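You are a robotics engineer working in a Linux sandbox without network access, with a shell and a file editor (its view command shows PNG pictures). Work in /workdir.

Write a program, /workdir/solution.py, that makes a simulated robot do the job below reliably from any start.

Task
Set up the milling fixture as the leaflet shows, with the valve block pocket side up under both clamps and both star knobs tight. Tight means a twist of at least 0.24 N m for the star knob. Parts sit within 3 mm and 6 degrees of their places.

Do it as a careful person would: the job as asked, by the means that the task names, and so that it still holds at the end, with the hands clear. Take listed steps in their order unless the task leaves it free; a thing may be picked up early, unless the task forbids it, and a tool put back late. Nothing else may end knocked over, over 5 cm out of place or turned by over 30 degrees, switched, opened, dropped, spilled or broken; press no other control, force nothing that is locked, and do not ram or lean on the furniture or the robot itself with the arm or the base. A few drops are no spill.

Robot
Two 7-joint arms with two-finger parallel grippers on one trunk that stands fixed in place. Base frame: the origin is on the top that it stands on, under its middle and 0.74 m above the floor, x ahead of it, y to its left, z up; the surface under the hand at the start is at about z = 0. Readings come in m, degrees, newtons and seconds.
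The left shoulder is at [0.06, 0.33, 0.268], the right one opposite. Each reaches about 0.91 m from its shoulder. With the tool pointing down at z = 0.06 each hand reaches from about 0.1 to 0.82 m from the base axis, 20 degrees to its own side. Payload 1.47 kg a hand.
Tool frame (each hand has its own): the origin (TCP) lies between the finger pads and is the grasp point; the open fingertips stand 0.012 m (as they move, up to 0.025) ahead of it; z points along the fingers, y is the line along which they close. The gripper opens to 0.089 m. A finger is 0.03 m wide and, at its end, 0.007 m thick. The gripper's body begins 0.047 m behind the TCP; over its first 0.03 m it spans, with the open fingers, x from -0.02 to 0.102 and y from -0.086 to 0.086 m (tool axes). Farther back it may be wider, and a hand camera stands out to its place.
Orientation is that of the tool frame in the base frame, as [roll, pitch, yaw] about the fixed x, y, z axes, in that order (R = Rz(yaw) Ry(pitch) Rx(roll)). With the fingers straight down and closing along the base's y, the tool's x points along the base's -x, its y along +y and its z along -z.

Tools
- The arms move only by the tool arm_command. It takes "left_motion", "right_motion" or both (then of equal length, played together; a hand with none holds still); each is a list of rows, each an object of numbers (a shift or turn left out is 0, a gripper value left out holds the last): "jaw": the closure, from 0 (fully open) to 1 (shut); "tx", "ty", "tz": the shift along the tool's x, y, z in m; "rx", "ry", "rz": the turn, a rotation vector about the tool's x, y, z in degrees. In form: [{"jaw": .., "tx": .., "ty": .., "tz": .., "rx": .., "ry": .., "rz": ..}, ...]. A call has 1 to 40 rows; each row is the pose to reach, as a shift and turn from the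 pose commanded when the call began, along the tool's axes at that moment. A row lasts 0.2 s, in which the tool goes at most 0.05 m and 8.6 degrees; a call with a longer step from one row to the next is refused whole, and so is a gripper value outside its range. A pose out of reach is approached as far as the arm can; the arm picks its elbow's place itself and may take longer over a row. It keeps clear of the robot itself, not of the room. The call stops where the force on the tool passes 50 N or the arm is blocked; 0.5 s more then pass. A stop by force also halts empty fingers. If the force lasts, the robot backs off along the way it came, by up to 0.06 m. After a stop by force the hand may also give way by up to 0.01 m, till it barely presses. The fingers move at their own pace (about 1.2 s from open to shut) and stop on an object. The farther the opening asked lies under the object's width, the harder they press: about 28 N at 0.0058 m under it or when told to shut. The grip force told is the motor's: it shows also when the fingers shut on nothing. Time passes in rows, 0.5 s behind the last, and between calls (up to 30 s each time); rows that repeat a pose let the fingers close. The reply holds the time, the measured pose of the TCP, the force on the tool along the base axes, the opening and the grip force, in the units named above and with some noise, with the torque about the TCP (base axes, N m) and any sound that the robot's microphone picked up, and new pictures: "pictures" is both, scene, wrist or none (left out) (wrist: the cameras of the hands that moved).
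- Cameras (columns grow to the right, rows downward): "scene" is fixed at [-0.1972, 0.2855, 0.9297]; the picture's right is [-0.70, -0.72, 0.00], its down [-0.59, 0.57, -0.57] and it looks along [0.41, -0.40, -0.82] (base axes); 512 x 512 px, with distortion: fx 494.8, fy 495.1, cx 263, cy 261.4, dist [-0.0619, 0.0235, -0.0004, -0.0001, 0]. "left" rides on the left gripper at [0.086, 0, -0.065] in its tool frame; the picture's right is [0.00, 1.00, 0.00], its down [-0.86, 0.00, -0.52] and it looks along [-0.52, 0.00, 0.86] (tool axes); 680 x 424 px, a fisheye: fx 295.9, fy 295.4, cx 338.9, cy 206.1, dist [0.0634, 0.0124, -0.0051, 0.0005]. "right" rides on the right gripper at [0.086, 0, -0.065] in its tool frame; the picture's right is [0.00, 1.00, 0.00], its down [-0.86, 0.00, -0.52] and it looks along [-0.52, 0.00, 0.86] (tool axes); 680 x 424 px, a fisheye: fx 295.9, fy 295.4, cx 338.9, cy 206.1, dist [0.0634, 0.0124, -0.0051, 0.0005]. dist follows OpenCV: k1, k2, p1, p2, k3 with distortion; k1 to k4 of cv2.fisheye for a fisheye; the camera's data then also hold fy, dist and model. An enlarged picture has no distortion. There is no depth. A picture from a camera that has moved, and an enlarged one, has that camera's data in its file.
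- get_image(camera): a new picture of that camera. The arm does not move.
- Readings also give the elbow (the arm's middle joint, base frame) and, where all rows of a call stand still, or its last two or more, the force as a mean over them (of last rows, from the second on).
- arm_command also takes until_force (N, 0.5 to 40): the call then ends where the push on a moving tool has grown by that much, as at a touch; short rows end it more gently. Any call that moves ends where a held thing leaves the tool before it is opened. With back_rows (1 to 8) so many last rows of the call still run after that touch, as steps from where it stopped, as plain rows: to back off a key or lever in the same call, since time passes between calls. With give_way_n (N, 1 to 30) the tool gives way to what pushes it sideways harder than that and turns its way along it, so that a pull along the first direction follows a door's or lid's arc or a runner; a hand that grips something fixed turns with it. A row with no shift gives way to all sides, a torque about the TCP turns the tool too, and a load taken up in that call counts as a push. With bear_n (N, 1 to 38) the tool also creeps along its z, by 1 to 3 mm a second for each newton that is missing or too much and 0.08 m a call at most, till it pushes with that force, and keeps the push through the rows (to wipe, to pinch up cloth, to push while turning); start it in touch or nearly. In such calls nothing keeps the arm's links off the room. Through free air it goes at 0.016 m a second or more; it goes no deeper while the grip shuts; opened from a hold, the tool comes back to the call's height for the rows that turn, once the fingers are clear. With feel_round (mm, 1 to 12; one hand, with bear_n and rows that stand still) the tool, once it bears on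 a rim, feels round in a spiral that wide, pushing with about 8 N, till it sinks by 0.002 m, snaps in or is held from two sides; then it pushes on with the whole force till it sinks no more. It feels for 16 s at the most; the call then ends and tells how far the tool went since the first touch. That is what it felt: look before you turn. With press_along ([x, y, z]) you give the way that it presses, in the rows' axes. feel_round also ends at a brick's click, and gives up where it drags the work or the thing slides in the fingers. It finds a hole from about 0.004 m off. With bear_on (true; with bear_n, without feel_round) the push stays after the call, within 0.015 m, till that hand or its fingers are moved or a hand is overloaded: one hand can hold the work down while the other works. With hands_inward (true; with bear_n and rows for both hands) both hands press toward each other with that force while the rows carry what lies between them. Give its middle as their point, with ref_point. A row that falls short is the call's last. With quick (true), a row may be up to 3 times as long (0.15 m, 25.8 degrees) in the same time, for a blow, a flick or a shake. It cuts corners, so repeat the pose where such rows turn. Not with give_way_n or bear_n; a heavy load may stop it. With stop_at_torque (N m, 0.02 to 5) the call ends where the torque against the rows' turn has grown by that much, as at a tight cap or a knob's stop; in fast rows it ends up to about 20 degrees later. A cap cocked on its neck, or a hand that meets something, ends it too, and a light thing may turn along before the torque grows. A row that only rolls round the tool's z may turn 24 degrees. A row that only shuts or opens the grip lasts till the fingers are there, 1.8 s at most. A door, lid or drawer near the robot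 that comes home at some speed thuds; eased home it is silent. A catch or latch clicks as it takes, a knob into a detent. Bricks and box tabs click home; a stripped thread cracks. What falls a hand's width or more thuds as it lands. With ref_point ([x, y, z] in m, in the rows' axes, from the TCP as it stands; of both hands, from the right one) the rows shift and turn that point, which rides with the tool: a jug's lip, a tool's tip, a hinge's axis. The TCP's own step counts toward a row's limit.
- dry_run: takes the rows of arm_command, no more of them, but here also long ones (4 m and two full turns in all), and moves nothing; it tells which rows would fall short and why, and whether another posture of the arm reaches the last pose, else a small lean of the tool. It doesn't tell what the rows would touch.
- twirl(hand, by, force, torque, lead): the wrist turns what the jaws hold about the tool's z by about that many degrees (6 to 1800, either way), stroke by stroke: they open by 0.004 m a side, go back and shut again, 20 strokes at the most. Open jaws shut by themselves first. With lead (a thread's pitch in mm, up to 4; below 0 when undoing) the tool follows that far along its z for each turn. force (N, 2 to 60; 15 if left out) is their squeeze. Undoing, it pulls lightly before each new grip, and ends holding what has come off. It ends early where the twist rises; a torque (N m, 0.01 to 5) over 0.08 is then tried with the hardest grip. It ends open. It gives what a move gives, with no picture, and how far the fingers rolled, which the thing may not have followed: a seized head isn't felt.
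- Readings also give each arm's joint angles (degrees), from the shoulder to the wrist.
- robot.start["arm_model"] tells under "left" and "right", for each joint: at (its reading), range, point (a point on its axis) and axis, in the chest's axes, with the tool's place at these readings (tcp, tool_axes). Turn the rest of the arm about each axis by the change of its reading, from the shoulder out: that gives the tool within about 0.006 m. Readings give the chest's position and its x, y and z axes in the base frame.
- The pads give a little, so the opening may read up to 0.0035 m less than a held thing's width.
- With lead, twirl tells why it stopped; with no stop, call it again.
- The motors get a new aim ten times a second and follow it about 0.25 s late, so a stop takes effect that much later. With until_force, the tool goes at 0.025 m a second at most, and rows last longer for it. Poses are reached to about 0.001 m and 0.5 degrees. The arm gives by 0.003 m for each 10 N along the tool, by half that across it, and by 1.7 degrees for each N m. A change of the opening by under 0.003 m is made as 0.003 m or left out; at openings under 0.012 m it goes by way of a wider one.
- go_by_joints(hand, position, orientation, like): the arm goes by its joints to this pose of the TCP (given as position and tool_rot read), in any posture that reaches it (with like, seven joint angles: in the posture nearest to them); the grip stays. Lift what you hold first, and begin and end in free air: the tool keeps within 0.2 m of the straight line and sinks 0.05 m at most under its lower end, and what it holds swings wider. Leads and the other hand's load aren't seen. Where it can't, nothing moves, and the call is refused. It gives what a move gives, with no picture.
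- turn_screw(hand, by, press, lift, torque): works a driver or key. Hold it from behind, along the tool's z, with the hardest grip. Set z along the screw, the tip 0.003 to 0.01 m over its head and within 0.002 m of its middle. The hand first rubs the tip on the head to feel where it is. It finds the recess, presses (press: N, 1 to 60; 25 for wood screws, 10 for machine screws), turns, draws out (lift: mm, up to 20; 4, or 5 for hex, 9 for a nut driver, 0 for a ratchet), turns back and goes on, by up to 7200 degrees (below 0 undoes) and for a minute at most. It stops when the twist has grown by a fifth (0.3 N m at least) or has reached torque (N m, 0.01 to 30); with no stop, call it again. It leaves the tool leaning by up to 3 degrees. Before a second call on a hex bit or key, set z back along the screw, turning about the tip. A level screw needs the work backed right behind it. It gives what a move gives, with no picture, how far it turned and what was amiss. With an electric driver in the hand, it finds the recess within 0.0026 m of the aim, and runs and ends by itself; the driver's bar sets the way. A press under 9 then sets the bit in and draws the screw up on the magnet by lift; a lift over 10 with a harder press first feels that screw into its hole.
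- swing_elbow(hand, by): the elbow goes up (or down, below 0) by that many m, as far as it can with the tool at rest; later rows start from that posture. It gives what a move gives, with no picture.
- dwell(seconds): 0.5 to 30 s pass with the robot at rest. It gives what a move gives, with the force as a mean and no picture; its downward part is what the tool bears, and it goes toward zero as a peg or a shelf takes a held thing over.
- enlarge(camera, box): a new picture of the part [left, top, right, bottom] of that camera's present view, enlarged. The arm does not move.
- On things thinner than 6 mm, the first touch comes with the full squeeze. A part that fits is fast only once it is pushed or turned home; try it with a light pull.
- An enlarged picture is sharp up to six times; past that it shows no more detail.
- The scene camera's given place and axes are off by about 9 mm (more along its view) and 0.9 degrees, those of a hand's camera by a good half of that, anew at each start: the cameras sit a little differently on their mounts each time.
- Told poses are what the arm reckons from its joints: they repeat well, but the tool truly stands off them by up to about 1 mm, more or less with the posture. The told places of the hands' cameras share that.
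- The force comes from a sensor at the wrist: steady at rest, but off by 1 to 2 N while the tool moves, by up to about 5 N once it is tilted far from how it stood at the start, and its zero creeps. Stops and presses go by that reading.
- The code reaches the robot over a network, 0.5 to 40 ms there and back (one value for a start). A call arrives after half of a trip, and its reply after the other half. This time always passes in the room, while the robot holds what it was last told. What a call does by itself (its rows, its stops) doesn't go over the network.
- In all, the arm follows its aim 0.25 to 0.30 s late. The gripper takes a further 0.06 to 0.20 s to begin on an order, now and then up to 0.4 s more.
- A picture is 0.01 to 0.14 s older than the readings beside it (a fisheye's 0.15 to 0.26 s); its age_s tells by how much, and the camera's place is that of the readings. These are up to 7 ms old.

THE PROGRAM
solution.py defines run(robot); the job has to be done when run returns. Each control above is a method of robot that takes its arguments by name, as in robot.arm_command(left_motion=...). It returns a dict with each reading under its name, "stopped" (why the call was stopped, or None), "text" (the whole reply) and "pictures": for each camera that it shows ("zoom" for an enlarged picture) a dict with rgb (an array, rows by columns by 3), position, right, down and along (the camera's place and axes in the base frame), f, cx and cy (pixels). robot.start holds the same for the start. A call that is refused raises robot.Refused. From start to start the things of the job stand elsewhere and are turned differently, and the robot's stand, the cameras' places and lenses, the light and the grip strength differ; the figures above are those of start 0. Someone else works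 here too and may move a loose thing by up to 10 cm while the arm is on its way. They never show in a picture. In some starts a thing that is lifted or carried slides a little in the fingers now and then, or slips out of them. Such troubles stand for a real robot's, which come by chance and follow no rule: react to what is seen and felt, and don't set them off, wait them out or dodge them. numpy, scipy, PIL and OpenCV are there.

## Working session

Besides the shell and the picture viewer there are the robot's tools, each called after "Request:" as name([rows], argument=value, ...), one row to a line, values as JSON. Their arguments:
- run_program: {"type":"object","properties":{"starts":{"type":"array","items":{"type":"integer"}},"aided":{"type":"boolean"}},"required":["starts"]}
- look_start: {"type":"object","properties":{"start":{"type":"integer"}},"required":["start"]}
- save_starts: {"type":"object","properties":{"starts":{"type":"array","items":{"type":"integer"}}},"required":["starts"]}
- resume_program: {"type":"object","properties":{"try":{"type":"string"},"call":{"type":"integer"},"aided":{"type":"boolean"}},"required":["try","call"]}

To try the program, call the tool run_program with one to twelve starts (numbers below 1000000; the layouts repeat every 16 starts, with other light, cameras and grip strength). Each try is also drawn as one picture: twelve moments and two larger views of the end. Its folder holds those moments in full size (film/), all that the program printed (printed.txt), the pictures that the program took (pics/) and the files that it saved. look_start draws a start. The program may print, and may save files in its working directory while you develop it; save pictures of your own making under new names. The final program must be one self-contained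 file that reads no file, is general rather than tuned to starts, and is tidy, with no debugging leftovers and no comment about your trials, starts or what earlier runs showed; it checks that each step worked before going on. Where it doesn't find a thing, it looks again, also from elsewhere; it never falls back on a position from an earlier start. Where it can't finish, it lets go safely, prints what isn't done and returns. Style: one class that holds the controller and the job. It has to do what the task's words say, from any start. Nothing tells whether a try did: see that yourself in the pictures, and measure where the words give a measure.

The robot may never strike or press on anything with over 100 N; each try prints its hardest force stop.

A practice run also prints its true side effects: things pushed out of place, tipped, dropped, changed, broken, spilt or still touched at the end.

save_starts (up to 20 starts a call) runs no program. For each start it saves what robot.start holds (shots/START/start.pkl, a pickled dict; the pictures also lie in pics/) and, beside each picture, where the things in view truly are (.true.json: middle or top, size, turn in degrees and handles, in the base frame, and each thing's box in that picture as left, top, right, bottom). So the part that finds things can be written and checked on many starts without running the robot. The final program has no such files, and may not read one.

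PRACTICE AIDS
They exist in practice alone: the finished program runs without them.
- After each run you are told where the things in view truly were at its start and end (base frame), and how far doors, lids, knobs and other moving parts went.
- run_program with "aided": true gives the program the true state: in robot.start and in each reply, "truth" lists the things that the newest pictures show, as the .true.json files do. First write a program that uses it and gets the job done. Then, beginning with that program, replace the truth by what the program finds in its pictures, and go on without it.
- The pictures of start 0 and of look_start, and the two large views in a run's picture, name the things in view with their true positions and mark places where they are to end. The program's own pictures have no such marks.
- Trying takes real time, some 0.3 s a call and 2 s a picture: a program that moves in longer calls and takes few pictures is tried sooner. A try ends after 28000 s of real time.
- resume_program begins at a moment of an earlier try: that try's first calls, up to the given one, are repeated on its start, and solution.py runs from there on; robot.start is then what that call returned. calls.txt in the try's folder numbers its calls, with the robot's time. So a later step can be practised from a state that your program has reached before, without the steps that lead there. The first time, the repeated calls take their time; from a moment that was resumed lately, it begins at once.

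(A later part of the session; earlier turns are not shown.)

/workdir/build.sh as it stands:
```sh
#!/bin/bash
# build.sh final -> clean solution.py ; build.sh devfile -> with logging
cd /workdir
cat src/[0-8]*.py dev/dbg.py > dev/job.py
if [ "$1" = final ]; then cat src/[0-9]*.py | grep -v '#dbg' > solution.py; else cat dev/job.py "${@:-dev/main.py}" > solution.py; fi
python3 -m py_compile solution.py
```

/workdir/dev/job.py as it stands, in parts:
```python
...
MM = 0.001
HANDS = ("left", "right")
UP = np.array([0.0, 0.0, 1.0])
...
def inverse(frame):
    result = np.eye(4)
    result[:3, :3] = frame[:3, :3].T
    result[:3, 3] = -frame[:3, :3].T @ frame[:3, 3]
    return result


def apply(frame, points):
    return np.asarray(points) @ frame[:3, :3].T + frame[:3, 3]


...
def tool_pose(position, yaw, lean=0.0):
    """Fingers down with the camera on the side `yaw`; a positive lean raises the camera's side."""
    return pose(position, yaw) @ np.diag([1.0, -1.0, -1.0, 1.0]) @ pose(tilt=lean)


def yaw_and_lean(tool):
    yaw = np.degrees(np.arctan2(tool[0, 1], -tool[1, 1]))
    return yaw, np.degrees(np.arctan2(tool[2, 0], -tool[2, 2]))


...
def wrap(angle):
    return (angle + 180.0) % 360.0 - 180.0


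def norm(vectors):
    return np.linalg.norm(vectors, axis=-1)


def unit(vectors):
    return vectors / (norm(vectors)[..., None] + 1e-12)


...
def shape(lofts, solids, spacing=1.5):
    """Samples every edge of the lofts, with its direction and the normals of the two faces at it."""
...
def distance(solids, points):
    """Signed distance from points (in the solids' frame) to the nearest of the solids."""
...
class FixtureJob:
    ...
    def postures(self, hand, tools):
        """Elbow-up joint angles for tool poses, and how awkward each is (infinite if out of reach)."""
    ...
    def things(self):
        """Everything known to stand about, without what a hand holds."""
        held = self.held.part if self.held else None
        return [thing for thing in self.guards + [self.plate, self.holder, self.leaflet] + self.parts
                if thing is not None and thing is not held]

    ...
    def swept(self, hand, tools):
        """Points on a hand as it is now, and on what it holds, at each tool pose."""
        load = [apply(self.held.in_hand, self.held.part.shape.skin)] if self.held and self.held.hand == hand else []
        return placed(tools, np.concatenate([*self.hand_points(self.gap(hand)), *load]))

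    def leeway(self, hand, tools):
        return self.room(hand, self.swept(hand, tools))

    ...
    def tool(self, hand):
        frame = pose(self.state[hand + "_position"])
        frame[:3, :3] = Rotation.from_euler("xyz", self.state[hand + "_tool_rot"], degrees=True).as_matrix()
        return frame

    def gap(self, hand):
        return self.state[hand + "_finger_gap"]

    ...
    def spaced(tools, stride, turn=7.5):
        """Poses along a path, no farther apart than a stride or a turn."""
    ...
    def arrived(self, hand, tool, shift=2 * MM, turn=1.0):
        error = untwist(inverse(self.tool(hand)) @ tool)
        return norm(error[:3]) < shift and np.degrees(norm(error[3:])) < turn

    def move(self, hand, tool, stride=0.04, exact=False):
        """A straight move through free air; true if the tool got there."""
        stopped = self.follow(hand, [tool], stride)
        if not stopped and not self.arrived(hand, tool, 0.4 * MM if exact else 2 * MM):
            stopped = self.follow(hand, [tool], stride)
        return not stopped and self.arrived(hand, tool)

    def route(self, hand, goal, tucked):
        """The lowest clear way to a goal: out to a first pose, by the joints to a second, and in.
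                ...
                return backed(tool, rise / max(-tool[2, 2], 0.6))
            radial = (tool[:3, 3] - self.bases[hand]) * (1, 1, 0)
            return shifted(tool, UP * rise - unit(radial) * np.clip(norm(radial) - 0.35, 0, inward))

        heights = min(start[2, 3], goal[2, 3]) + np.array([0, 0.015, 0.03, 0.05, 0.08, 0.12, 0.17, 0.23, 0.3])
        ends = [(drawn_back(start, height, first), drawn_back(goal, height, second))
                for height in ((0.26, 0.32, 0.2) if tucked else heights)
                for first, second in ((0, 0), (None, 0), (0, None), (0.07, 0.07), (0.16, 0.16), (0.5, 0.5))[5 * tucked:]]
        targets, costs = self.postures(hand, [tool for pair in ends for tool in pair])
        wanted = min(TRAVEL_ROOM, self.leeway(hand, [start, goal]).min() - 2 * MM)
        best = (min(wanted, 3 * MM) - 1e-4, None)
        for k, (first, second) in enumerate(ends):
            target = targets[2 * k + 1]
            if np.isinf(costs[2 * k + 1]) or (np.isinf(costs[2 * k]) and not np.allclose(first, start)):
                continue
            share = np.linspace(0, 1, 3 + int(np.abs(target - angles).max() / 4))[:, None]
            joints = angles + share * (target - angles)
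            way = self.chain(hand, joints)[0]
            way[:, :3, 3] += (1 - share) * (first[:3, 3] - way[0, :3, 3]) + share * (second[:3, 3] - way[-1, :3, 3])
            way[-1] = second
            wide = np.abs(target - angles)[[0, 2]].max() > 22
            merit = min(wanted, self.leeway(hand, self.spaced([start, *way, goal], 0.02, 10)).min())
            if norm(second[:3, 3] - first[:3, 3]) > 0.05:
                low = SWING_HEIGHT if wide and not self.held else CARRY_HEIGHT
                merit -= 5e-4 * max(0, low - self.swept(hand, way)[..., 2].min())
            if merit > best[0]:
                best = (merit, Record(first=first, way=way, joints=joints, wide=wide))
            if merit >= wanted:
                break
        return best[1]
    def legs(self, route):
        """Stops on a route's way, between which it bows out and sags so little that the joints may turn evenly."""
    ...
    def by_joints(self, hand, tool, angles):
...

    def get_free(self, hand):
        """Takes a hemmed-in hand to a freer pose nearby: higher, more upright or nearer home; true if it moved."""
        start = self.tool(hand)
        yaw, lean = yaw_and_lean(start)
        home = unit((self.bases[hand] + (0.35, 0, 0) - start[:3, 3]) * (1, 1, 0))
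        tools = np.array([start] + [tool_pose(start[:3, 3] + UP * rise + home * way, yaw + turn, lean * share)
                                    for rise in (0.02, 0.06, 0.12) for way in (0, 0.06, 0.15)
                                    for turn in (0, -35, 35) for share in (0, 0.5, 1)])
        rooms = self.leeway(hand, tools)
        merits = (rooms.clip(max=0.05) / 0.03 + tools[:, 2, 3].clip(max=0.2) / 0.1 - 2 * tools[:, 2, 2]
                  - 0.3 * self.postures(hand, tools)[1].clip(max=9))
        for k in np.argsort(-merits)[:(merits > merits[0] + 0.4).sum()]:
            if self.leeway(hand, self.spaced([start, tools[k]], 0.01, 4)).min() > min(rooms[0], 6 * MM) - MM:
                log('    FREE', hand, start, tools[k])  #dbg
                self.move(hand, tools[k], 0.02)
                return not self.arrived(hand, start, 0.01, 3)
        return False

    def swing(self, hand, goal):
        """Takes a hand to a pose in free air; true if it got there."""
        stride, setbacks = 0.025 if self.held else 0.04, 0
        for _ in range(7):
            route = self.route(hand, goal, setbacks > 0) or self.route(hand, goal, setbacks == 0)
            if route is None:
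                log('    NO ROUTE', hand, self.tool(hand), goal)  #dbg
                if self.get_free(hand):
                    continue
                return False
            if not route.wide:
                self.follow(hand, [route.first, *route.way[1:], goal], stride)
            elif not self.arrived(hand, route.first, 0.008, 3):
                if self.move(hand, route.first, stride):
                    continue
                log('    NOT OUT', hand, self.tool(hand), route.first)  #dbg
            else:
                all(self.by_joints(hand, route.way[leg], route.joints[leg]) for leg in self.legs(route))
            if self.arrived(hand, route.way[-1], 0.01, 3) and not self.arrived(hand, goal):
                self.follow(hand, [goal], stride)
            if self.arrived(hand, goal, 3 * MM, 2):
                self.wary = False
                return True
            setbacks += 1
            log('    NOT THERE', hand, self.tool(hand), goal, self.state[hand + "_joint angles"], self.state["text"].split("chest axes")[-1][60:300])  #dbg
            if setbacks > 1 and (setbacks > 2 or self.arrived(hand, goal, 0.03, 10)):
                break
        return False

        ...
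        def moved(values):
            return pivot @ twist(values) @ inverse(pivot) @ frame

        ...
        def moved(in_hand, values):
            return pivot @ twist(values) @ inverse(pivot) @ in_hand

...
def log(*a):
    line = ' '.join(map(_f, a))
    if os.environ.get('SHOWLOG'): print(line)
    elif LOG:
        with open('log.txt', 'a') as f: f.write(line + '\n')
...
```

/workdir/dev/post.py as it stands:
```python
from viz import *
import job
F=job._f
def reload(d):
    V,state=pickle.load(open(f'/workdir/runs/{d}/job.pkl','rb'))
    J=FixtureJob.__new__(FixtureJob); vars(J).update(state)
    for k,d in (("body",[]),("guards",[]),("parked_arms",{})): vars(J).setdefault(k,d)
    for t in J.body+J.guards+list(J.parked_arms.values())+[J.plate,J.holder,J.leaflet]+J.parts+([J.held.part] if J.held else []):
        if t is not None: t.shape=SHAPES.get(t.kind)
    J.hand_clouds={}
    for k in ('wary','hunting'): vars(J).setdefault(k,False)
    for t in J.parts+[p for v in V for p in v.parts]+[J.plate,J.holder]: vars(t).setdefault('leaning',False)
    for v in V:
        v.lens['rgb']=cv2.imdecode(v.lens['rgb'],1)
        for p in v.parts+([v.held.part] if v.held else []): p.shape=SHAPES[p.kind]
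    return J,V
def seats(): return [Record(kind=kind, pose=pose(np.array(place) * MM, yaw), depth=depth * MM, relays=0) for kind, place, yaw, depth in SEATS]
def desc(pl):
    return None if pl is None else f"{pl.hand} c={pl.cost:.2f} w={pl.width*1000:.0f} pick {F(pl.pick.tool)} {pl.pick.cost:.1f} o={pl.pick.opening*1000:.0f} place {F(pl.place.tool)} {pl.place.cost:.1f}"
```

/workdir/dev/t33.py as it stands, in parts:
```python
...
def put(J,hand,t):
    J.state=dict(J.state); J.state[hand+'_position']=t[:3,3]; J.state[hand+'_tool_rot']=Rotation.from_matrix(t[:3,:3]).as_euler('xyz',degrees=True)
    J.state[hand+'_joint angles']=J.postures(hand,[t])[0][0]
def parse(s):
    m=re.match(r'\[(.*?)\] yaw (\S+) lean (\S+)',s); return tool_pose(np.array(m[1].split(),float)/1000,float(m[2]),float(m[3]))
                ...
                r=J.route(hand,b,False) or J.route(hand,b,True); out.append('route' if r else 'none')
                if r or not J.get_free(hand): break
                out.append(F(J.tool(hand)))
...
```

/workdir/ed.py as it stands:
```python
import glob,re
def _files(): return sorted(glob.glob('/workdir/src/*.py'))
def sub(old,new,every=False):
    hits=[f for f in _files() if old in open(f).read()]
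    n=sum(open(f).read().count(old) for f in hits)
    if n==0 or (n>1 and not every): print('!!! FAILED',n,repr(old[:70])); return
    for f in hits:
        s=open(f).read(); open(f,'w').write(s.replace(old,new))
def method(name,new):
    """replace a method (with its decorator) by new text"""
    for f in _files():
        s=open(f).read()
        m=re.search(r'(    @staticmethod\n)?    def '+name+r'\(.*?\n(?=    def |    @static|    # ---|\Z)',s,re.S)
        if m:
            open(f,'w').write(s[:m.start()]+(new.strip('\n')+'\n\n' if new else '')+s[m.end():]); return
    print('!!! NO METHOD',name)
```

```bash
cd /workdir && cat src/45_survey.py src/30_camera.py && grep -n -m40 -E "NO ROUTE|FREE|view" runs/029_start43/log.txt | cut -c1-220
```

```text
    # --------------------------------------------------------------------------------------- survey

    def look_from(self, viewpoints, points=None):
        """A picture from the first of the viewpoints that a hand gets to, or None."""
        for viewpoint in viewpoints[:4]:
            if self.travel(viewpoint.hand, viewpoint.tool):
                return self.photograph(viewpoint.hand, points)
        return None

    @staticmethod
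    def unlike(viewpoints, yaws):
        """Viewpoints in an order that puts those last which look from about the given sides."""
        return sorted(viewpoints, key=lambda v: v.cost + sum(1.8 * np.exp(-(wrap(yaw_and_lean(v.tool)[0] - yaw) / 65) ** 2)
                                                             for yaw in yaws))

    def overview(self, y, hands=HANDS):
        return self.look_from(self.viewpoints(np.array([0.31, y, 0]), 0.55, 0, hands, lowest=0.36))

    def calibrate_on_plate(self, hand):
        """Looks at the plate from different sides and distances until the hand's camera is calibrated."""
        views, yaws = [], []
        for k, (along, span, slant) in enumerate(CALIBRATION_VIEWS):
            target = apply(self.plate.pose, (along, 0, PLATE_TOP * MM))
            viewpoints = self.unlike(self.viewpoints(target, span, slant, [hand], lowest=0.15), yaws)
            view = self.look_from(viewpoints, apply(self.plate.pose, self.plate.shape.hull))
            if view:
                views.append(view)
                yaws.append(yaw_and_lean(view.tool)[0])
            if k >= 4 and self.calibrate(hand, views):
                return

    def find_holder(self, views):
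        """Finds the holder in the given overviews, or else in new ones."""
        middle_y = self.plate.pose[1, 3]
        for view in [*views, -0.3, 0.3, 0.0, -0.45, 0.45]:
            if isinstance(view, float):
                view = self.overview(np.clip(middle_y + view, -0.6, 0.6))
            frame = view and self.spot_holder(view)
            if frame is not None:
                self.holder = self.thing("holder", pose(frame[:3, 3] * (1, 1, 0), heading(frame[:3, 0])))
                return
        raise Unfinished("the parts holder was not found")

    def survey(self):
        """Finds the plate, the leaflet and the holder, and calibrates both cameras."""
        for hand in HANDS:
            self.move(hand, shifted(self.tool(hand), UP * max(0.0, 0.33 - self.tool(hand)[2, 3])))
        views = []
        for hand in HANDS * 2:
            side = np.sign(self.bases[hand][1])
            for y in (0.1, -0.15, 0.35) if self.plate is None else ():
                views.append(self.overview(side * y, [hand]))
                frame = views[-1] and self.spot_plate(views[-1])
                if frame is not None:
                    self.plate = self.thing("plate", frame)
                    break
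            if self.plate and hand not in self.calibrated:
                behind = self.plate.pose[:3, 3] * (1, 1, 0) + (0.16, 0, 0)
                self.leaflet = self.thing("leaflet", pose(behind, 0, -LEAFLET_SLOPE))
                views.append(self.overview(self.plate.pose[1, 3] + 0.1 * side, [hand]))
                self.calibrate_on_plate(hand)
        if len(self.calibrated) < 2:
            raise Unfinished("the base plate was not found")
        self.wall = self.plate.pose[0, 3] + WALL_BEHIND_PLATE
        views = [Record(**{**vars(view), "cache": {}}) for view in views if view]
        score, frame = self.spot_leaflet(views)
        for y in (0.0, -0.2, 0.2):
            if score < 0.7:
                views += filter(None, [self.overview(self.plate.pose[1, 3] + y)])
                score, frame = self.spot_leaflet(views)
        self.leaflet.pose = frame
        self.find_holder(views[::-1])
        log('survey', self.plates, 'leaflet', score, frame[:3, 3], 'holder', self.holder.pose[:3, 3])  #dbg

    def study(self, view, second=None):
        """Takes note of the parts that a view shows; `second` is an earlier view of the place looked at."""
        if self.match(view, self.holder, self.holder.pose).share > 0.55:
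            frame = self.refine([view], self.holder, self.holder.pose, (3, 3, 0, 0, 0, 1), self.parts, 4 * MM)
            if self.match(view, self.holder, frame, self.parts).score > 0.55:
                self.holder.pose = frame
        marked = self.foreground(view)
        for part in self.loose():
            mask = self.silhouette(view, part, 1.5 * MM)
            if (self.match(view, part, part.pose, self.things()).share > 0.9 and self.bench_mask(view)[mask].all()
                    and (marked.red | marked.yellow | marked.grey)[mask].mean() < 0.01):
                log('  gone', part.kind, middle(part))  #dbg
                self.forget(part)
        for blob in self.blobs(view):
            aimed = second is not None and norm(blob.place - second.place) < 0.04
            part = self.recognise(view, blob, second.view if aimed else None)
            log('  blob', blob.place, round(blob.area), blob.whole, aimed, part and (part.kind, round(part.pose[2, 2], 2), middle(part), part.match.score, part.merit, part.leaning))  #dbg
            if part:
                self.parts.append(part)
                if self.surplus(part.kind) > 0:
                    self.forget(min(self.loose(part.kind), key=lambda other: other.merit))
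            else:
                self.doubt(blob, aimed)
        for other in [view] + [doubt.view for doubt in self.doubts]:
            other.cache = {key: other.cache[key] for key in ("open", "bench") if key in other.cache}

    def doubt(self, blob, looked):
        """Keeps a blob that is not understood for a closer look."""
        same = next((doubt for doubt in self.doubts if norm(doubt.place - blob.place) < 0.03), None)
        if same is None:
            blob.looks = []
            self.doubts.append(blob)
        elif blob.whole and (looked or not same.whole):
            vars(same).update(vars(blob))

    def inspect(self, doubt):
        """A close, slanting look at a doubtful blob, from a side not tried yet."""
        target = doubt.place * (1, 1, 0) + UP * 0.015
        viewpoints = self.unlike(self.viewpoints(target, 0.27, 24), doubt.looks)
        large = doubt.area > 900 or not doubt.whole or self.hunting and "block" in self.missing()
        view = self.look_from(viewpoints, target + ring(0.1 if large else 0.06, 0))
        doubt.looks.append(yaw_and_lean(view.tool)[0] if view else 0.0)
        if view:
            self.study(view, Record(**vars(doubt)))

    def loose(self, kind=None):
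        return [part for part in self.parts if not part.seated and kind in (None, part.kind)
                and not (self.held and part is self.held.part)]

    def forget(self, part):
        self.parts = [other for other in self.parts if other is not part]

    def surplus(self, kind):
        return sum(part.kind == kind for part in self.parts) - sum(seat[0] == kind for seat in SEATS)

    def missing(self):
        return {kind for kind in RESTS if self.surplus(kind) < 0}

    def search(self, focus, spread, pictures=34):
        """Looks over the bench, first round a focus, until no part is missing."""
        grid = np.array([(x, self.plate.pose[1, 3] + y, 0.02) for x in np.arange(0.02, self.wall - 0.06, 0.02)
                         for y in np.arange(0.03 - BENCH_HALF_WIDTH, BENCH_HALF_WIDTH - 0.02, 0.02)])
        grid = grid[np.min([distance(thing.shape.solids, apply(inverse(thing.pose), grid))
                            for thing in self.body + [self.leaflet]], 0) > 0.01]
        prior = 0.02 + np.exp(-norm((grid - focus)[:, :2] / spread) ** 2 / 2)
        nearby = (norm(grid[::3, None] - grid) < 0.15) * prior
        unseen, here = np.ones(len(grid)), focus
        self.doubts = []
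        for _ in range(pictures):
            if not self.missing():
                return
            pending = [doubt for doubt in self.doubts if len(doubt.looks) < (1 if unseen @ prior > 0.05 * prior.sum() else 3)
                       and all(distance(part.shape.solids, apply(inverse(part.pose), doubt.place)) > 0.012 for part in self.parts)]
            close = [doubt for doubt in pending if doubt.whole or unseen[norm(grid - doubt.place).argmin()] < 0.3
                     or unseen @ prior < 0.15 * prior.sum()]
            if close:
                doubt = min(close, key=lambda doubt: norm(doubt.place - here) + len(doubt.looks))
                log('inspect', doubt.place)  #dbg
                self.inspect(doubt)
                continue
            here = grid[::3][np.argmax(nearby @ unseen * np.exp(-norm(grid[::3] - here)))] * (1, 1, 0)
            log('tile', here, unseen @ prior / prior.sum(), self.missing())  #dbg
            view = self.look_from(self.viewpoints(here, 0.44, lowest=0.2), here + ring(0.175, 0))
            unseen[norm(grid - here) < 0.12] *= 0.5
            if view:
                self.study(view)
                inner = cv2.erode(np.pad(self.unobstructed(view), 1), np.ones((61, 61), np.uint8))[1:-1, 1:-1]
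                unseen *= 1 - 0.97 * self.sample(inner * self.bench_mask(view), self.project(view, grid)[None])[0]

    # -------------------------------------------------------------------------------------- cameras

    @staticmethod
    def told_camera(picture):
        frame = pose(picture["position"])
        frame[:3, :3] = Rotation.from_matrix(np.array([picture["right"], picture["down"], picture["along"]]).T).as_matrix()
        return frame

    def camera(self, view):
        return view.told @ self.mount_errors[view.hand]

    @staticmethod
    def pixels(lens, points):
        """Projects points given in the camera's frame."""
        if lens.get("model") == "fisheye":
            aside = norm(points[..., :2]) + 1e-12
            angle = np.arctan2(aside, points[..., 2])
            scale = angle * np.polyval(np.r_[lens["dist"][::-1], 1], angle ** 2) / aside
        else:
            scale = 1 / np.maximum(points[..., 2], 1e-3)
        return points[..., :2] * scale[..., None] * (lens["f"], lens.get("fy", lens["f"])) + (lens["cx"], lens["cy"])

    def project(self, view, points):
        return self.pixels(view.lens, apply(inverse(self.camera(view)), points))

    def on_level(self, view, pixels, height):
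        """Where the rays through pixels of an enlarged picture meet a level plane."""
        camera, lens = self.camera(view), view.lens
        flat = (np.asarray(pixels, float) - (lens["cx"], lens["cy"])) / lens["f"]
        rays = np.concatenate([flat, np.ones(flat.shape[:-1] + (1,))], -1) @ camera[:3, :3].T
        return camera[:3, 3] + rays * ((height - camera[2, 3]) / np.minimum(rays[..., 2:], -0.05))

    def photograph(self, hand, points=None):
        """A picture from a hand: enlarged round the given points, else the camera's whole view."""
        self.state = self.robot.dwell(seconds=0.5)
        if points is None:
            lens = self.robot.get_image(camera=hand)["pictures"][hand]
        else:
            camera = self.tool(hand) @ self.mounts[hand] @ self.mount_errors[hand]
            seen = self.pixels(self.lenses[hand], apply(inverse(camera), points))
            size = np.array(self.lenses[hand]["rgb"].shape[1::-1])
            half = np.clip(np.ptp(seen, axis=0).max() / 2, 55, 170)
            centre = np.clip((seen.min(0) + seen.max(0)) / 2, half, size - half)
            window = [int(v) for v in np.r_[centre - half, centre + half]]
            lens = self.robot.enlarge(camera=hand, box=window)["pictures"]["zoom"]
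        return Record(hand=hand, lens=lens, told=self.told_camera(lens), tool=self.tool(hand), gap=self.gap(hand),
                      held=self.held and Record(**vars(self.held)), cache={},
                      joints={side: np.array(self.state[side + "_joint angles"]) for side in HANDS})

    def viewpoints(self, target, span, slant=0, hands=HANDS, lowest=0.0):
        """Reachable tool poses that look at a target from a distance, best first; `slant` is from the vertical."""
        found = []
        for hand in hands:
            tools, costs = [], []
            for lean in (31, 20, 10, 0, -10, -20):
                for yaw in range(0, 360, 15):
                    camera = tool_pose((0, 0, 0), yaw, lean) @ self.mounts[hand]
                    sight = camera[:3, :3] @ unit(np.array([0, -0.1, 1]))
                    tools.append(tool_pose(target - span * sight - camera[:3, 3], yaw, lean))
                    costs.append(abs(np.degrees(np.arccos(-sight[2])) - slant) / 15)
            tools = np.array(tools)
            costs = costs + self.postures(hand, tools)[1] + 0.5 * (hand in self.parked)
            costs += 0.4 * np.abs(wrap(np.array([yaw_and_lean(t)[0] for t in tools]) - yaw_and_lean(self.tool(hand))[0])) / 180
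            good = np.flatnonzero(np.isfinite(costs) & (tools[:, 2, 3] >= lowest))
            if len(good):
                room = np.minimum(*self.clearance(hand, tools[good], FULL_GAP))
                eyes = (tools[good] @ self.mounts[hand])[:, None, :3, 3]
                sights = target + UP * 0.006 + unit(eyes - target) * np.geomspace(0.006, 0.8 * span, 14)[:, None]
                costs[good] += 2 * (self.room(hand, sights, self.parts, table=False) < 0)
                found += [Record(hand=hand, tool=tools[k], cost=costs[k]) for k in good[room > TRAVEL_ROOM]]
        return sorted(found, key=lambda viewpoint: viewpoint.cost)

1:      [view 0 ] 116 MB
2:      [view 1 ] 167 MB
3:      [view 2 ] 167 MB
4:      [view 3 ] 167 MB
5:      [view 4 ] 167 MB
6:      [view 5 ] 167 MB
7:      [view 6 ] 167 MB
8:      [view 7 ] 221 MB
9:      [view 8 ] 221 MB
10:      [view 9 ] 221 MB
11:      [view 10 ] 221 MB
12:      [view 11 ] 221 MB
13:      [view 12 ] 221 MB
16:      [view 13 ] 372 MB
69:      [view 14 ] 372 MB
84:      [view 15 ] 372 MB
94:      [view 16 ] 372 MB
136:      [view 17 ] 372 MB
138:      [view 18 ] 372 MB
153:      [view 19 ] 372 MB
156:      [view 20 ] 372 MB
164:      [view 21 ] 372 MB
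181:      [view 22 ] 372 MB
192:      [view 23 ] 372 MB
205:      [view 24 ] 372 MB
220:      [view 25 ] 372 MB
223:      [view 26 ] 372 MB
226:      [view 27 ] 372 MB
229:    NO ROUTE right <[ 59.  110.6 187.2] yaw 45.2 lean -10.0> <[  60.  -109.1  194.9] yaw 0.0 lean 0.0>
230:    FREE right <[ 59.  110.6 187.2] yaw 45.2 lean -10.0> <[152.5  -6.7 247.2] yaw 80.2 lean 0.0>
231:      [view 28 ] 372 MB
233:      [view 29 ] 372 MB
248:      [view 30 ] 372 MB
250:      [view 31 ] 372 MB
252:      [view 32 ] 372 MB
254:      [view 33 ] 372 MB
262:      [view 34 ] 372 MB
264:      [view 35 ] 372 MB
266:      [view 36 ] 372 MB
268:      [view 37 ] 372 MB
```

```bash
cd /workdir && grep -n -E "NO ROUTE|FREE|REFUSED|NOT THERE|NOT OUT" runs/029_start43/log.txt | cut -c1-200 | awk '{k=$0; sub(/^[0-9]+:/,"",k); c[k]++; if(c[k]==1) print $0}' | head -30; cd dev && timeout 500 python3 t33.py 029_start43 | cut -c1-330
```

```text
229:    NO ROUTE right <[ 59.  110.6 187.2] yaw 45.2 lean -10.0> <[  60.  -109.1  194.9] yaw 0.0 lean 0.0>
230:    FREE right <[ 59.  110.6 187.2] yaw 45.2 lean -10.0> <[152.5  -6.7 247.2] yaw 80.2 lean 0.0>
307:    NO ROUTE left <[  11.  -132.1  194.4] yaw -135.0 lean -0.1> <[ 323.6 -299.9  193.6] yaw 165.0 lean 0.0>
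308:    NO ROUTE left <[  11.  -132.1  194.4] yaw -135.0 lean -0.1> <[ 354.3 -305.8  196. ] yaw -135.0 lean 10.0>
309:    NO ROUTE left <[  11.  -132.1  194.4] yaw -135.0 lean -0.1> <[ 354.  -305.3  196. ] yaw -120.0 lean 10.0>
310:    NO ROUTE left <[  11.  -132.1  194.4] yaw -135.0 lean -0.1> <[ 353.6 -304.8  196. ] yaw -105.0 lean 10.0>
312:    NO ROUTE left <[  11.  -132.1  194.4] yaw -135.0 lean -0.1> <[ 288.8 -244.6  183.2] yaw -135.0 lean 31.0>
313:    NO ROUTE left <[  11.  -132.1  194.4] yaw -135.0 lean -0.1> <[ 275.1 -233.8  183.2] yaw -120.0 lean 31.0>
314:    NO ROUTE left <[  11.  -132.1  194.4] yaw -135.0 lean -0.1> <[ 299.2 -258.6  183.2] yaw -150.0 lean 31.0>
315:    NO ROUTE left <[  11.  -132.1  194.4] yaw -135.0 lean -0.1> <[ 305.7 -274.8  183.2] yaw -165.0 lean 31.0>
327:    NO ROUTE left <[ 370.3 -313.   195.2] yaw -105.1 lean 10.1> <[-129.8  659.1  340. ] yaw 74.6 lean 0.0>
329:    NO ROUTE left <[ 370.3 -313.   195.2] yaw -105.1 lean 10.1> <[-129.8  659.1  340. ] yaw 120.0 lean 0.0>
353:    NOT THERE left <[ 166.4 -169.9  350.6] yaw -94.7 lean 15.6> <[ 100.8 -141.6  347.1] yaw -90.0 lean 20.0> (75.3, -5.9, 1.1, 108.1, 4.5, 62.8, -20) 
354:    NOT THERE left <[ 163.  -169.2  350.8] yaw -94.7 lean 15.6> <[ 100.8 -141.6  347.1] yaw -90.0 lean 20.0> (75.4, -6.2, 1.3, 108.4, 4.4, 62.7, -19.7) 
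355:    NOT THERE left <[ 163.2 -169.2  350.7] yaw -94.7 lean 15.6> <[ 100.8 -141.6  347.1] yaw -90.0 lean 20.0> (75.4, -6.2, 1.3, 108.4, 4.4, 62.7, -19.7) 
029_start43 right <[ 59.  110.6 187.2] yaw 45.2 lean -10.0> <[  60.  -109.1  194.9] yaw 0.0 lean 0.0> ['none', '<[152.5  -6.7 247.2] yaw 80.2 lean 0.0>', 'route'] 1
029_start43 left <[  11.  -132.1  194.4] yaw -135.0 lean -0.1> <[ 323.6 -299.9  193.6] yaw 165.0 lean 0.0> ['none'] 0
029_start43 left <[  11.  -132.1  194.4] yaw -135.0 lean -0.1> <[ 354.3 -305.8  196. ] yaw -135.0 lean 10.0> ['none'] 0
029_start43 left <[  11.  -132.1  194.4] yaw -135.0 lean -0.1> <[ 354.  -305.3  196. ] yaw -120.0 lean 10.0> ['none'] 0
029_start43 left <[  11.  -132.1  194.4] yaw -135.0 lean -0.1> <[ 353.6 -304.8  196. ] yaw -105.0 lean 10.0> ['none'] 0
029_start43 left <[  11.  -132.1  194.4] yaw -135.0 lean -0.1> <[ 288.8 -244.6  183.2] yaw -135.0 lean 31.0> ['none'] 1
029_start43 left <[  11.  -132.1  194.4] yaw -135.0 lean -0.1> <[ 275.1 -233.8  183.2] yaw -120.0 lean 31.0> ['none'] 1
029_start43 left <[  11.  -132.1  194.4] yaw -135.0 lean -0.1> <[ 299.2 -258.6  183.2] yaw -150.0 lean 31.0> ['none'] 1
029_start43 left <[  11.  -132.1  194.4] yaw -135.0 lean -0.1> <[ 305.7 -274.8  183.2] yaw -165.0 lean 31.0> ['none'] 0
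029_start43 left <[ 370.3 -313.   195.2] yaw -105.1 lean 10.1> <[-129.8  659.1  340. ] yaw 74.6 lean 0.0> ['none'] 1
029_start43 left <[ 370.3 -313.   195.2] yaw -105.1 lean 10.1> <[-129.8  659.1  340. ] yaw 120.0 lean 0.0> ['none'] 1
```

```bash
cd /workdir/dev && sed -n 300,352p ../runs/029_start43/log.txt | cut -c1-170 | uniq | head -40; cat > t34.py <<'E'
from t33 import *
import job
J,V=reload('029_start43'); J.held=None
def why(hand,a,b,view):
    J.parts=V[view].parts; put(J,hand,a); J.state[hand+'_finger_gap']=V[view].gap
    print(J.state[hand+'_joint angles'].round(), J.postures(hand,[a])[1], J.leeway(hand,[a,b]))
    old=J.leeway
    def lee(hand,tools):
        r=old(hand,tools); k=r.argmin()
        pts=J.swept(hand,[tools[k]])
        d={t.kind:float(distance(t.shape.solids,apply(inverse(t.pose),pts[0])).min()) for t in J.things()+[J.parked_arms[HANDS[hand=='left']]]}
        kk=min(d,key=d.get)
        print('   ',len(tools),k,round(r[k]*1000),F(tools[k]),kk,round(d[kk]*1000)); return r
    J.leeway=lee
    print(J.route(hand,b,False) is not None); print(J.route(hand,b,True) is not None)
    del J.leeway
why('left',parse('[ 370.3 -313.   195.2] yaw -105.1 lean 10.1'),parse('[-129.8  659.1  340. ] yaw 74.6 lean 0.0'),45)
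why('left',parse('[  11.  -132.1  194.4] yaw -135.0 lean -0.1'),parse('[ 354.3 -305.8  196. ] yaw -135.0 lean 10.0'),43)
E
python3 t34.py | cut -c1-150
```

```text
inspect [ 0.062  -0.0755  0.025 ]
      [view 42 ] 372 MB
inspect [0.0166 0.067  0.025 ]
      [view 43 ] 372 MB
inspect [ 0.0304 -0.1104  0.025 ]
      [view 44 ] 372 MB
inspect [ 0.3522 -0.3066  0.025 ]
    NO ROUTE left <[  11.  -132.1  194.4] yaw -135.0 lean -0.1> <[ 323.6 -299.9  193.6] yaw 165.0 lean 0.0>
    NO ROUTE left <[  11.  -132.1  194.4] yaw -135.0 lean -0.1> <[ 354.3 -305.8  196. ] yaw -135.0 lean 10.0>
    NO ROUTE left <[  11.  -132.1  194.4] yaw -135.0 lean -0.1> <[ 354.  -305.3  196. ] yaw -120.0 lean 10.0>
    NO ROUTE left <[  11.  -132.1  194.4] yaw -135.0 lean -0.1> <[ 353.6 -304.8  196. ] yaw -105.0 lean 10.0>
inspect [ 0.2409 -0.2913  0.025 ]
    NO ROUTE left <[  11.  -132.1  194.4] yaw -135.0 lean -0.1> <[ 288.8 -244.6  183.2] yaw -135.0 lean 31.0>
    NO ROUTE left <[  11.  -132.1  194.4] yaw -135.0 lean -0.1> <[ 275.1 -233.8  183.2] yaw -120.0 lean 31.0>
    NO ROUTE left <[  11.  -132.1  194.4] yaw -135.0 lean -0.1> <[ 299.2 -258.6  183.2] yaw -150.0 lean 31.0>
    NO ROUTE left <[  11.  -132.1  194.4] yaw -135.0 lean -0.1> <[ 305.7 -274.8  183.2] yaw -165.0 lean 31.0>
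tile [ 0.24   -0.0992  0.    ] 1 {'post'}
      [view 45 ] 372 MB
tile [0.2    0.1608 0.    ] 0.6816 {'post'}
      [view 46 ] 372 MB
tile [ 0.26   -0.3792  0.    ] 0.5082 {'post'}
      [view 47 ] 372 MB
  blob [ 0.0832 -0.4235  0.025 ] 417 True False None
  blob [ 0.3685 -0.3149  0.025 ] 121 True False None
inspect [ 0.3685 -0.3149  0.025 ]
      [view 48 ] 372 MB
inspect [ 0.0832 -0.4235  0.025 ]
    NO ROUTE left <[ 370.3 -313.   195.2] yaw -105.1 lean 10.1> <[-129.8  659.1  340. ] yaw 74.6 lean 0.0>
    NO ROUTE left <[ 370.3 -313.   195.2] yaw -105.1 lean 10.1> <[-129.8  659.1  340. ] yaw 120.0 lean 0.0>
    NO ROUTE left <[ 370.3 -313.   195.2] yaw -105.1 lean 10.1> <[-129.8  659.1  340. ] yaw 74.6 lean 0.0>
    NO ROUTE left <[ 370.3 -313.   195.2] yaw -105.1 lean 10.1> <[-129.8  659.1  340. ] yaw 120.0 lean 0.0>
    NO ROUTE left <[ 370.3 -313.   195.2] yaw -105.1 lean 10.1> <[-129.8  659.1  340. ] yaw 74.6 lean 0.0>
    NO ROUTE left <[ 370.3 -313.   195.2] yaw -105.1 lean 10.1> <[-129.8  659.1  340. ] yaw 120.0 lean 0.0>
    NO ROUTE left <[ 370.3 -313.   195.2] yaw -105.1 lean 10.1> <[-129.8  659.1  340. ] yaw 74.6 lean 0.0>
    NO ROUTE left <[ 370.3 -313.   195.2] yaw -105.1 lean 10.1> <[-129.8  659.1  340. ] yaw 120.0 lean 0.0>
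tile [ 0.16   -0.5992  0.    ] 0.3387 {'post'}
    NO ROUTE left <[ 370.3 -313.   195.2] yaw -105.1 lean 10.1> <[-129.8  659.1  340. ] yaw 74.6 lean 0.0>
    NO ROUTE left <[ 370.3 -313.   195.2] yaw -105.1 lean 10.1> <[-129.8  659.1  340. ] yaw 120.0 lean 0.0>
    NO ROUTE left <[ 370.3 -313.   195.2] yaw -105.1 lean 10.1> <[-129.8  659.1  340. ] yaw 74.6 lean 0.0>
    NO ROUTE left <[ 370.3 -313.   195.2] yaw -105.1 lean 10.1> <[-129.8  659.1  340. ] yaw 120.0 lean 0.0>
[ 62.  49.   0.  53.   7.  71. -45.] [0.0869] [0.1084 0.3277]
    2 0 108 <[ 370.3 -313.   195.2] yaw -105.1 lean 10.1> right arm guard 92
    93 36 -117 <[682.9 301.9 282.9] yaw -44.9 lean 6.7> leaflet 110
    93 36 -117 <[682.9 301.9 282.9] yaw -44.9 lean 6.7> leaflet 110
    93 36 -117 <[682.9 301.9 282.9] yaw -44.9 lean 6.7> leaflet 110
    94 39 -88 <[653.7 351.  291.6] yaw -44.2 lean 6.7> leaflet 154
    96 42 -62 <[628.7 393.2 290.3] yaw -45.3 lean 6.8> leaflet 195
    102 52 -4 <[567.7 540.  293.6] yaw -42.6 lean 6.6> leaflet 328
    93 36 -117 <[683.7 293.1 292. ] yaw -45.6 lean 6.8> leaflet 106
    93 36 -117 <[684.1 295.2 292. ] yaw -45.6 lean 6.8> leaflet 108
    93 36 -117 <[683.7 293.1 292. ] yaw -45.6 lean 6.8> leaflet 106
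    94 39 -88 <[653.7 350.3 301.5] yaw -44.3 lean 6.7> leaflet 156
    96 42 -62 <[628.8 393.  300.2] yaw -45.3 lean 6.8> leaflet 196
    102 52 -4 <[567.7 540.  303.3] yaw -42.6 lean 6.6> leaflet 331
    94 37 -117 <[683.4 296.3 302.3] yaw -45.4 lean 6.8> leaflet 113
    94 37 -118 <[684.3 300.3 302.3] yaw -45.3 lean 6.8> leaflet 116
    94 37 -117 <[683.4 296.3 302.3] yaw -45.4 lean 6.8> leaflet 113
    94 39 -88 <[653.9 348.  311.1] yaw -44.5 lean 6.7> leaflet 156
    96 42 -62 <[628.8 392.1 310.1] yaw -45.4 lean 6.8> leaflet 197
    102 52 -4 <[567.7 539.7 313.1] yaw -42.7 lean 6.6> leaflet 335
    95 38 -117 <[683.4 296.5 315.6] yaw -45.3 lean 6.8> leaflet 119
    95 38 -119 <[684.8 303.3 315.7] yaw -45.2 lean 6.8> leaflet 125
    95 38 -117 <[683.4 296.5 315.6] yaw -45.3 lean 6.8> leaflet 119
    95 39 -88 <[655.3 334.3 323.1] yaw -45.8 lean 6.8> leaflet 148
    96 43 -62 <[627.1 409.5 325.1] yaw -43.7 lean 6.7> leaflet 217
    102 52 -4 <[567.8 538.9 326. ] yaw -42.8 lean 6.6> leaflet 339
    96 39 -119 <[686.2 301.9 335.4] yaw -45.7 lean 6.8> leaflet 134
    96 40 -88 <[655.2 334.7 343.2] yaw -45.7 lean 6.8> leaflet 156
    97 43 -62 <[628.6 395.  343.7] yaw -45.1 lean 6.8> leaflet 209
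    102 52 -4 <[568.1 537.  345.4] yaw -43.0 lean 6.6> leaflet 345
    97 42 -88 <[653.9 348.2 370.7] yaw -44.5 lean 6.7> leaflet 181
    98 44 -62 <[628.6 395.3 370.3] yaw -45.1 lean 6.8> leaflet 219
    102 52 -4 <[568.6 532.8 371.3] yaw -43.4 lean 6.7> leaflet 352
    100 44 -89 <[654.9 341.6 411.2] yaw -45.2 lean 6.8> leaflet 200
    100 46 -63 <[628.3 403.9 411.6] yaw -44.4 lean 6.7> leaflet 247
    104 53 -4 <[569.4 529.  411.8] yaw -43.9 lean 6.7> leaflet 362
    105 48 -64 <[630.7 398.  468.1] yaw -45.1 lean 6.8> leaflet 278
    108 55 -6 <[569.9 542.2 469. ] yaw -42.7 lean 6.6> leaflet 398
    112 51 -68 <[635.1 396.2 532.5] yaw -45.6 lean 6.8> leaflet 325
    114 57 -10 <[574.5 539.7 533.3] yaw -43.3 lean 6.7> leaflet 430
False
    2 0 108 <[ 370.3 -313.   195.2] yaw -105.1 lean 10.1> right arm guard 92
    102 52 -4 <[567.9 538.1 335.6] yaw -42.9 lean 6.6> leaflet 342
    102 52 -4 <[568.7 532.2 374.4] yaw -43.5 lean 6.7> leaflet 353
    102 52 -4 <[567.7 540.  296.7] yaw -42.6 lean 6.6> leaflet 329
False
[ 96.   1.   0. 121.  -0.  58. -39.] [0.0649] [0.028  0.1358]
    2 0 28 <[  11.  -132.1  194.4] yaw -135.0 lean -0.1> mast guard 28
    21 13 -63 <[ 220.9 -293.   212.9] yaw -134.3 lean 6.3> right arm guard -63
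    21 13 -63 <[ 220.9 -293.   212.9] yaw -134.3 lean 6.3> right arm guard -63
    21 13 -63 <[ 220.9 -293.   212.9] yaw -134.3 lean 6.3> right arm guard -63
    26 3 -36 <[ 23.3 -68.3 195. ] yaw -135.0 lean 0.1> mast guard -36
    29 4 -37 <[ 21.6 -32.9 194.4] yaw -135.0 lean -0.1> mast guard -37
    33 3 -37 <[ 19.4 -53.1 194.4] yaw -135.0 lean -0.1> mast guard -37
    23 15 -57 <[ 232.2 -293.7  226.2] yaw -134.2 lean 6.6> right arm guard -57
    23 15 -54 <[ 235.2 -297.   226. ] yaw -134.2 lean 6.7> right arm guard -54
    23 15 -55 <[ 233.8 -292.5  226. ] yaw -134.2 lean 6.7> right arm guard -55
    27 3 -37 <[ 15.2 -54.8 208.2] yaw -135.0 lean -0.1> mast guard -37
    30 3 -37 <[ 16.5 -55.1 204.5] yaw -135.0 lean -0.1> mast guard -37
    34 3 -37 <[ 16.5 -55.3 204.5] yaw -135.0 lean -0.1> mast guard -37
    26 17 -56 <[ 231.3 -292.1  242.1] yaw -134.1 lean 6.6> right arm guard -56
    24 15 -63 <[ 225.5 -295.5  242.8] yaw -134.0 lean 6.4> right arm guard -63
    26 17 -52 <[ 234.7 -289.3  241.5] yaw -134.1 lean 6.7> right arm guard -52
    29 4 -37 <[ 12.7 -39.3 222.7] yaw -135.0 lean -0.1> mast guard -37
    30 3 -37 <[ 13.6 -55.6 214.3] yaw -135.0 lean -0.1> mast guard -37
    34 3 -36 <[ 13.6 -56.1 214.2] yaw -135.0 lean -0.1> mast guard -36
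    28 13 -76 <[ 145.5 -250.9  267.3] yaw -133.7 lean 4.1> right arm guard -76
    30 7 -37 <[ 36.8 -60.5 246.8] yaw -134.8 lean 0.7> mast guard -37
    31 4 -37 <[ 12.7 -42.4 233.3] yaw -135.0 lean -0.1> mast guard -37
    34 4 -37 <[ 12.7 -40.5 234.1] yaw -135.0 lean -0.1> mast guard -37
    32 6 -37 <[ 14.9 -32.1 274.7] yaw -135.0 lean 0.0> mast guard -37
    32 3 -37 <[ 12.2 -67.2 239.4] yaw -135.0 lean -0.1> mast guard -37
    35 5 -37 <[ 12.9 -33.5 262.8] yaw -135.0 lean -0.1> mast guard -37
    35 5 -37 <[ 11.5 -54.7 283.4] yaw -135.0 lean -0.1> mast guard -37
    34 6 -37 <[ 12.8 -35.1 295.3] yaw -135.0 lean -0.1> mast guard -37
    37 5 -37 <[ 12.6 -49.2 280.7] yaw -135.0 lean -0.1> mast guard -37
    40 9 -37 <[ 11.7 -30.  360.6] yaw -135.0 lean -0.1> mast guard -37
    38 8 -37 <[ 12.9 -31.9 342.2] yaw -135.0 lean -0.1> mast guard -37
    40 7 -37 <[ 12.7 -42.4 326.7] yaw -135.0 lean -0.1> mast guard -37
    43 10 -37 <[ 12.9 -33.8 390.5] yaw -135.0 lean -0.1> mast guard -37
    45 11 -37 <[ 13.  -26.1 405.9] yaw -135.0 lean -0.1> mast guard -37
    51 14 -37 <[ 13.  -25.9 470.9] yaw -135.0 lean -0.1> mast guard -37
False
    2 0 28 <[  11.  -132.1  194.4] yaw -135.0 lean -0.1> mast guard 28
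    35 4 -37 <[ 12.6 -46.6 243.1] yaw -135.0 lean -0.1> mast guard -37
    38 6 -37 <[ 12.8 -39.4 295.4] yaw -135.0 lean -0.1> mast guard -37
    33 3 -37 <[ 18.4 -53.  198.3] yaw -135.0 lean -0.1> mast guard -37
False
```

```bash
cd /workdir && cp -r src /tmp/src_029 && cat > tmp/e.py <<'E'
from ed import *
sub('''        targets, costs = self.postures(hand, [tool for pair in ends for tool in pair])
''','''        targets, costs = self.postures(hand, [tool for pair in ends for tool in pair] + [start])
''')
sub('''            share = np.linspace(0, 1, 3 + int(np.abs(target - angles).max() / 4))[:, None]
            joints = angles + share * (target - angles)
''','''            begin = angles + wrap(targets[2 * k] - targets[-1])
            share = np.linspace(0, 1, 3 + int(np.abs(target - begin).max() / 4))[:, None]
            joints = begin + share * (target - begin)
''')
sub('''            wide = np.abs(target - angles)[[0, 2]].max() > 22
''','''            wide = np.abs(target - begin)[[0, 2]].max() > 22
''')
method('get_free','''
    def get_free(self, hand):
        """Takes a hemmed-in hand to a freer pose nearby: higher, more upright or nearer home; true if it moved."""
        start, home = self.tool(hand), self.bases[hand] + (0.35, 0, 0)
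        yaw, lean = yaw_and_lean(start)
        homeward = unit((home - start[:3, 3]) * (1, 1, 0))
        tools = np.array([start] + [tool_pose(start[:3, 3] + UP * rise + way, yaw + turn, lean * share)
                                    for rise in (0.02, 0.06, 0.12) for way in (0, 0.06 * homeward, 0.15 * homeward, (0.12, 0, 0))
                                    for turn in (0, -35, 35) for share in (0, 0.5, 1)])
        rooms = self.leeway(hand, tools)
        merits = (rooms.clip(max=0.05) / 0.03 + tools[:, 2, 3].clip(max=0.2) / 0.1 - 2 * tools[:, 2, 2]
                  - 0.3 * self.postures(hand, tools)[1].clip(max=9) - 4 * norm(tools[:, :2, 3] - home[:2]).clip(0.2))
        for k in np.argsort(-merits)[:(merits > merits[0] + 0.4).sum()]:
            if self.leeway(hand, self.spaced([start, tools[k]], 0.01, 4)).min() > min(rooms[0], 6 * MM) - MM:
                log('    FREE', hand, start, tools[k])  #dbg
                self.move(hand, tools[k], 0.02)
                return not self.arrived(hand, start, 0.01, 3)
        return False
''')
sub('''            else:
                all(self.by_joints(hand, route.way[leg], route.joints[leg]) for leg in self.legs(route))
''','''            elif not all(self.by_joints(hand, route.way[leg], route.joints[leg]) for leg in self.legs(route)):
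                self.get_free(hand)
''')
E
PYTHONPATH=. python3 tmp/e.py && ./build.sh && cd dev && timeout 550 python3 t33.py 029_start43 028_start0 029_start32 | cut -c1-300
```

```text
029_start43 right <[ 59.  110.6 187.2] yaw 45.2 lean -10.0> <[  60.  -109.1  194.9] yaw 0.0 lean 0.0> ['none', '<[152.5  -6.7 247.2] yaw 80.2 lean 0.0>', 'route'] 1
029_start43 left <[  11.  -132.1  194.4] yaw -135.0 lean -0.1> <[ 323.6 -299.9  193.6] yaw 165.0 lean 0.0> ['none', '<[ 131.  -132.1  314.4] yaw -170.0 lean 0.0>', 'route'] 0
029_start43 left <[  11.  -132.1  194.4] yaw -135.0 lean -0.1> <[ 354.3 -305.8  196. ] yaw -135.0 lean 10.0> ['none', '<[ 131.  -132.1  314.4] yaw -170.0 lean 0.0>', 'route'] 1
029_start43 left <[  11.  -132.1  194.4] yaw -135.0 lean -0.1> <[ 354.  -305.3  196. ] yaw -120.0 lean 10.0> ['none', '<[ 131.  -132.1  314.4] yaw -170.0 lean 0.0>', 'route'] 1
029_start43 left <[  11.  -132.1  194.4] yaw -135.0 lean -0.1> <[ 353.6 -304.8  196. ] yaw -105.0 lean 10.0> ['none', '<[ 131.  -132.1  314.4] yaw -170.0 lean 0.0>', 'route'] 1
029_start43 left <[  11.  -132.1  194.4] yaw -135.0 lean -0.1> <[ 288.8 -244.6  183.2] yaw -135.0 lean 31.0> ['none', '<[ 131.  -132.1  314.4] yaw -170.0 lean 0.0>', 'route'] 1
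029_start43 left <[  11.  -132.1  194.4] yaw -135.0 lean -0.1> <[ 275.1 -233.8  183.2] yaw -120.0 lean 31.0> ['none', '<[ 131.  -132.1  314.4] yaw -170.0 lean 0.0>', 'route'] 1
029_start43 left <[  11.  -132.1  194.4] yaw -135.0 lean -0.1> <[ 299.2 -258.6  183.2] yaw -150.0 lean 31.0> ['none', '<[ 131.  -132.1  314.4] yaw -170.0 lean 0.0>', 'route'] 1
029_start43 left <[  11.  -132.1  194.4] yaw -135.0 lean -0.1> <[ 305.7 -274.8  183.2] yaw -165.0 lean 31.0> ['none', '<[ 131.  -132.1  314.4] yaw -170.0 lean 0.0>', 'route'] 0
029_start43 left <[ 370.3 -313.   195.2] yaw -105.1 lean 10.1> <[-129.8  659.1  340. ] yaw 74.6 lean 0.0> ['route'] 0
029_start43 left <[ 370.3 -313.   195.2] yaw -105.1 lean 10.1> <[-129.8  659.1  340. ] yaw 120.0 lean 0.0> ['route'] 0
028_start0 right <[353.4  34.3  52.4] yaw -60.0 lean 69.2> <[-130.1 -659.2  340. ] yaw 130.0 lean 0.0> ['route'] 1
028_start0 right <[334.4  66.3 106.5] yaw -59.9 lean 69.0> <[-130.1 -659.2  340. ] yaw 130.0 lean 0.0> ['route'] 1
028_start0 right <[320.6  91.1 148.5] yaw -59.9 lean 69.1> <[-130.1 -659.2  340. ] yaw -120.0 lean 0.0> ['none', '<[351.7 -55.6 208.5] yaw -24.9 lean -0.0>', 'route'] 1
028_start0 right <[320.6  91.  148.5] yaw -59.9 lean 69.1> <[-130.1 -659.2  340. ] yaw 130.0 lean 0.0> ['none', '<[351.7 -55.7 208.5] yaw -24.9 lean -0.0>', 'route'] 1
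028_start0 right <[320.6  91.  148.5] yaw -59.9 lean 69.1> <[-130.1 -659.2  340. ] yaw -120.0 lean 0.0> ['none', '<[351.7 -55.7 208.5] yaw -24.9 lean -0.0>', 'route'] 1
028_start0 right <[320.6  91.  148.5] yaw -59.9 lean 69.1> <[386.4  24.6  83.2] yaw 80.0 lean -30.0> ['none', '<[351.7 -55.7 208.5] yaw -24.9 lean -0.0>', 'route'] 1
028_start0 right <[320.6  91.  148.5] yaw -59.9 lean 69.1> <[392.7 -46.7  83.2] yaw -70.0 lean -30.0> ['none', '<[351.7 -55.7 208.5] yaw -24.9 lean -0.0>', 'route'] 1
028_start0 right <[320.6  91.  148.5] yaw -59.9 lean 69.1> <[347.9   6.6  83.2] yaw 150.0 lean -30.0> ['none', '<[351.7 -55.7 208.5] yaw -24.9 lean -0.0>', 'route'] 1
028_start0 right <[320.6  91.  148.5] yaw -59.9 lean 69.1> <[384.2  -8.4  96.3] yaw 40.0 lean -10.0> ['none', '<[351.7 -55.7 208.5] yaw -24.9 lean -0.0>', 'route'] 1
028_start0 right <[320.6  91.  148.5] yaw -59.9 lean 69.1> <[393.9 -28.4  90.3] yaw 130.0 lean 20.0> ['none', '<[351.7 -55.7 208.5] yaw -24.9 lean -0.0>', 'route'] 1
029_start32 right <[476.8 230.6  44.7] yaw 0.0 lean 54.8> <[-130.3 -659.   340. ] yaw 130.0 lean 0.0> ['route'] 1
029_start32 right <[-130.1 -659.1  339.6] yaw -119.0 lean 0.0> <[  43.4 -200.9   64.9] yaw 149.2 lean -40.0> ['none', '<[  -2.  -581.   459.6] yaw -119.0 lean -0.0>', 'none', '<[ 126.  -502.9  579.6] yaw -84.0 lean 0.0>', 'none', '<[ 254.1 -424.8  599.6] yaw -49.0 lean 0.0>', 'none'] 3
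029_start32 right <[-130.2 -659.   339.6] yaw -119.0 lean 0.0> <[  43.4 -200.9   64.9] yaw 149.2 lean -40.0> ['none', '<[  -2.1 -580.9  459.6] yaw -119.0 lean -0.0>', 'none', '<[ 126.  -502.9  579.6] yaw -84.0 lean 0.0>', 'none', '<[ 254.1 -424.8  599.6] yaw -49.0 lean 0.0>', 'none'] 3
029_start32 right <[181.   38.8 174.1] yaw 70.4 lean -30.3> <[170.8 101.5  64.8] yaw 160.0 lean -40.0> ['none', '<[260.1 -88.7 234.1] yaw 35.4 lean -0.0>', 'route'] 1
```

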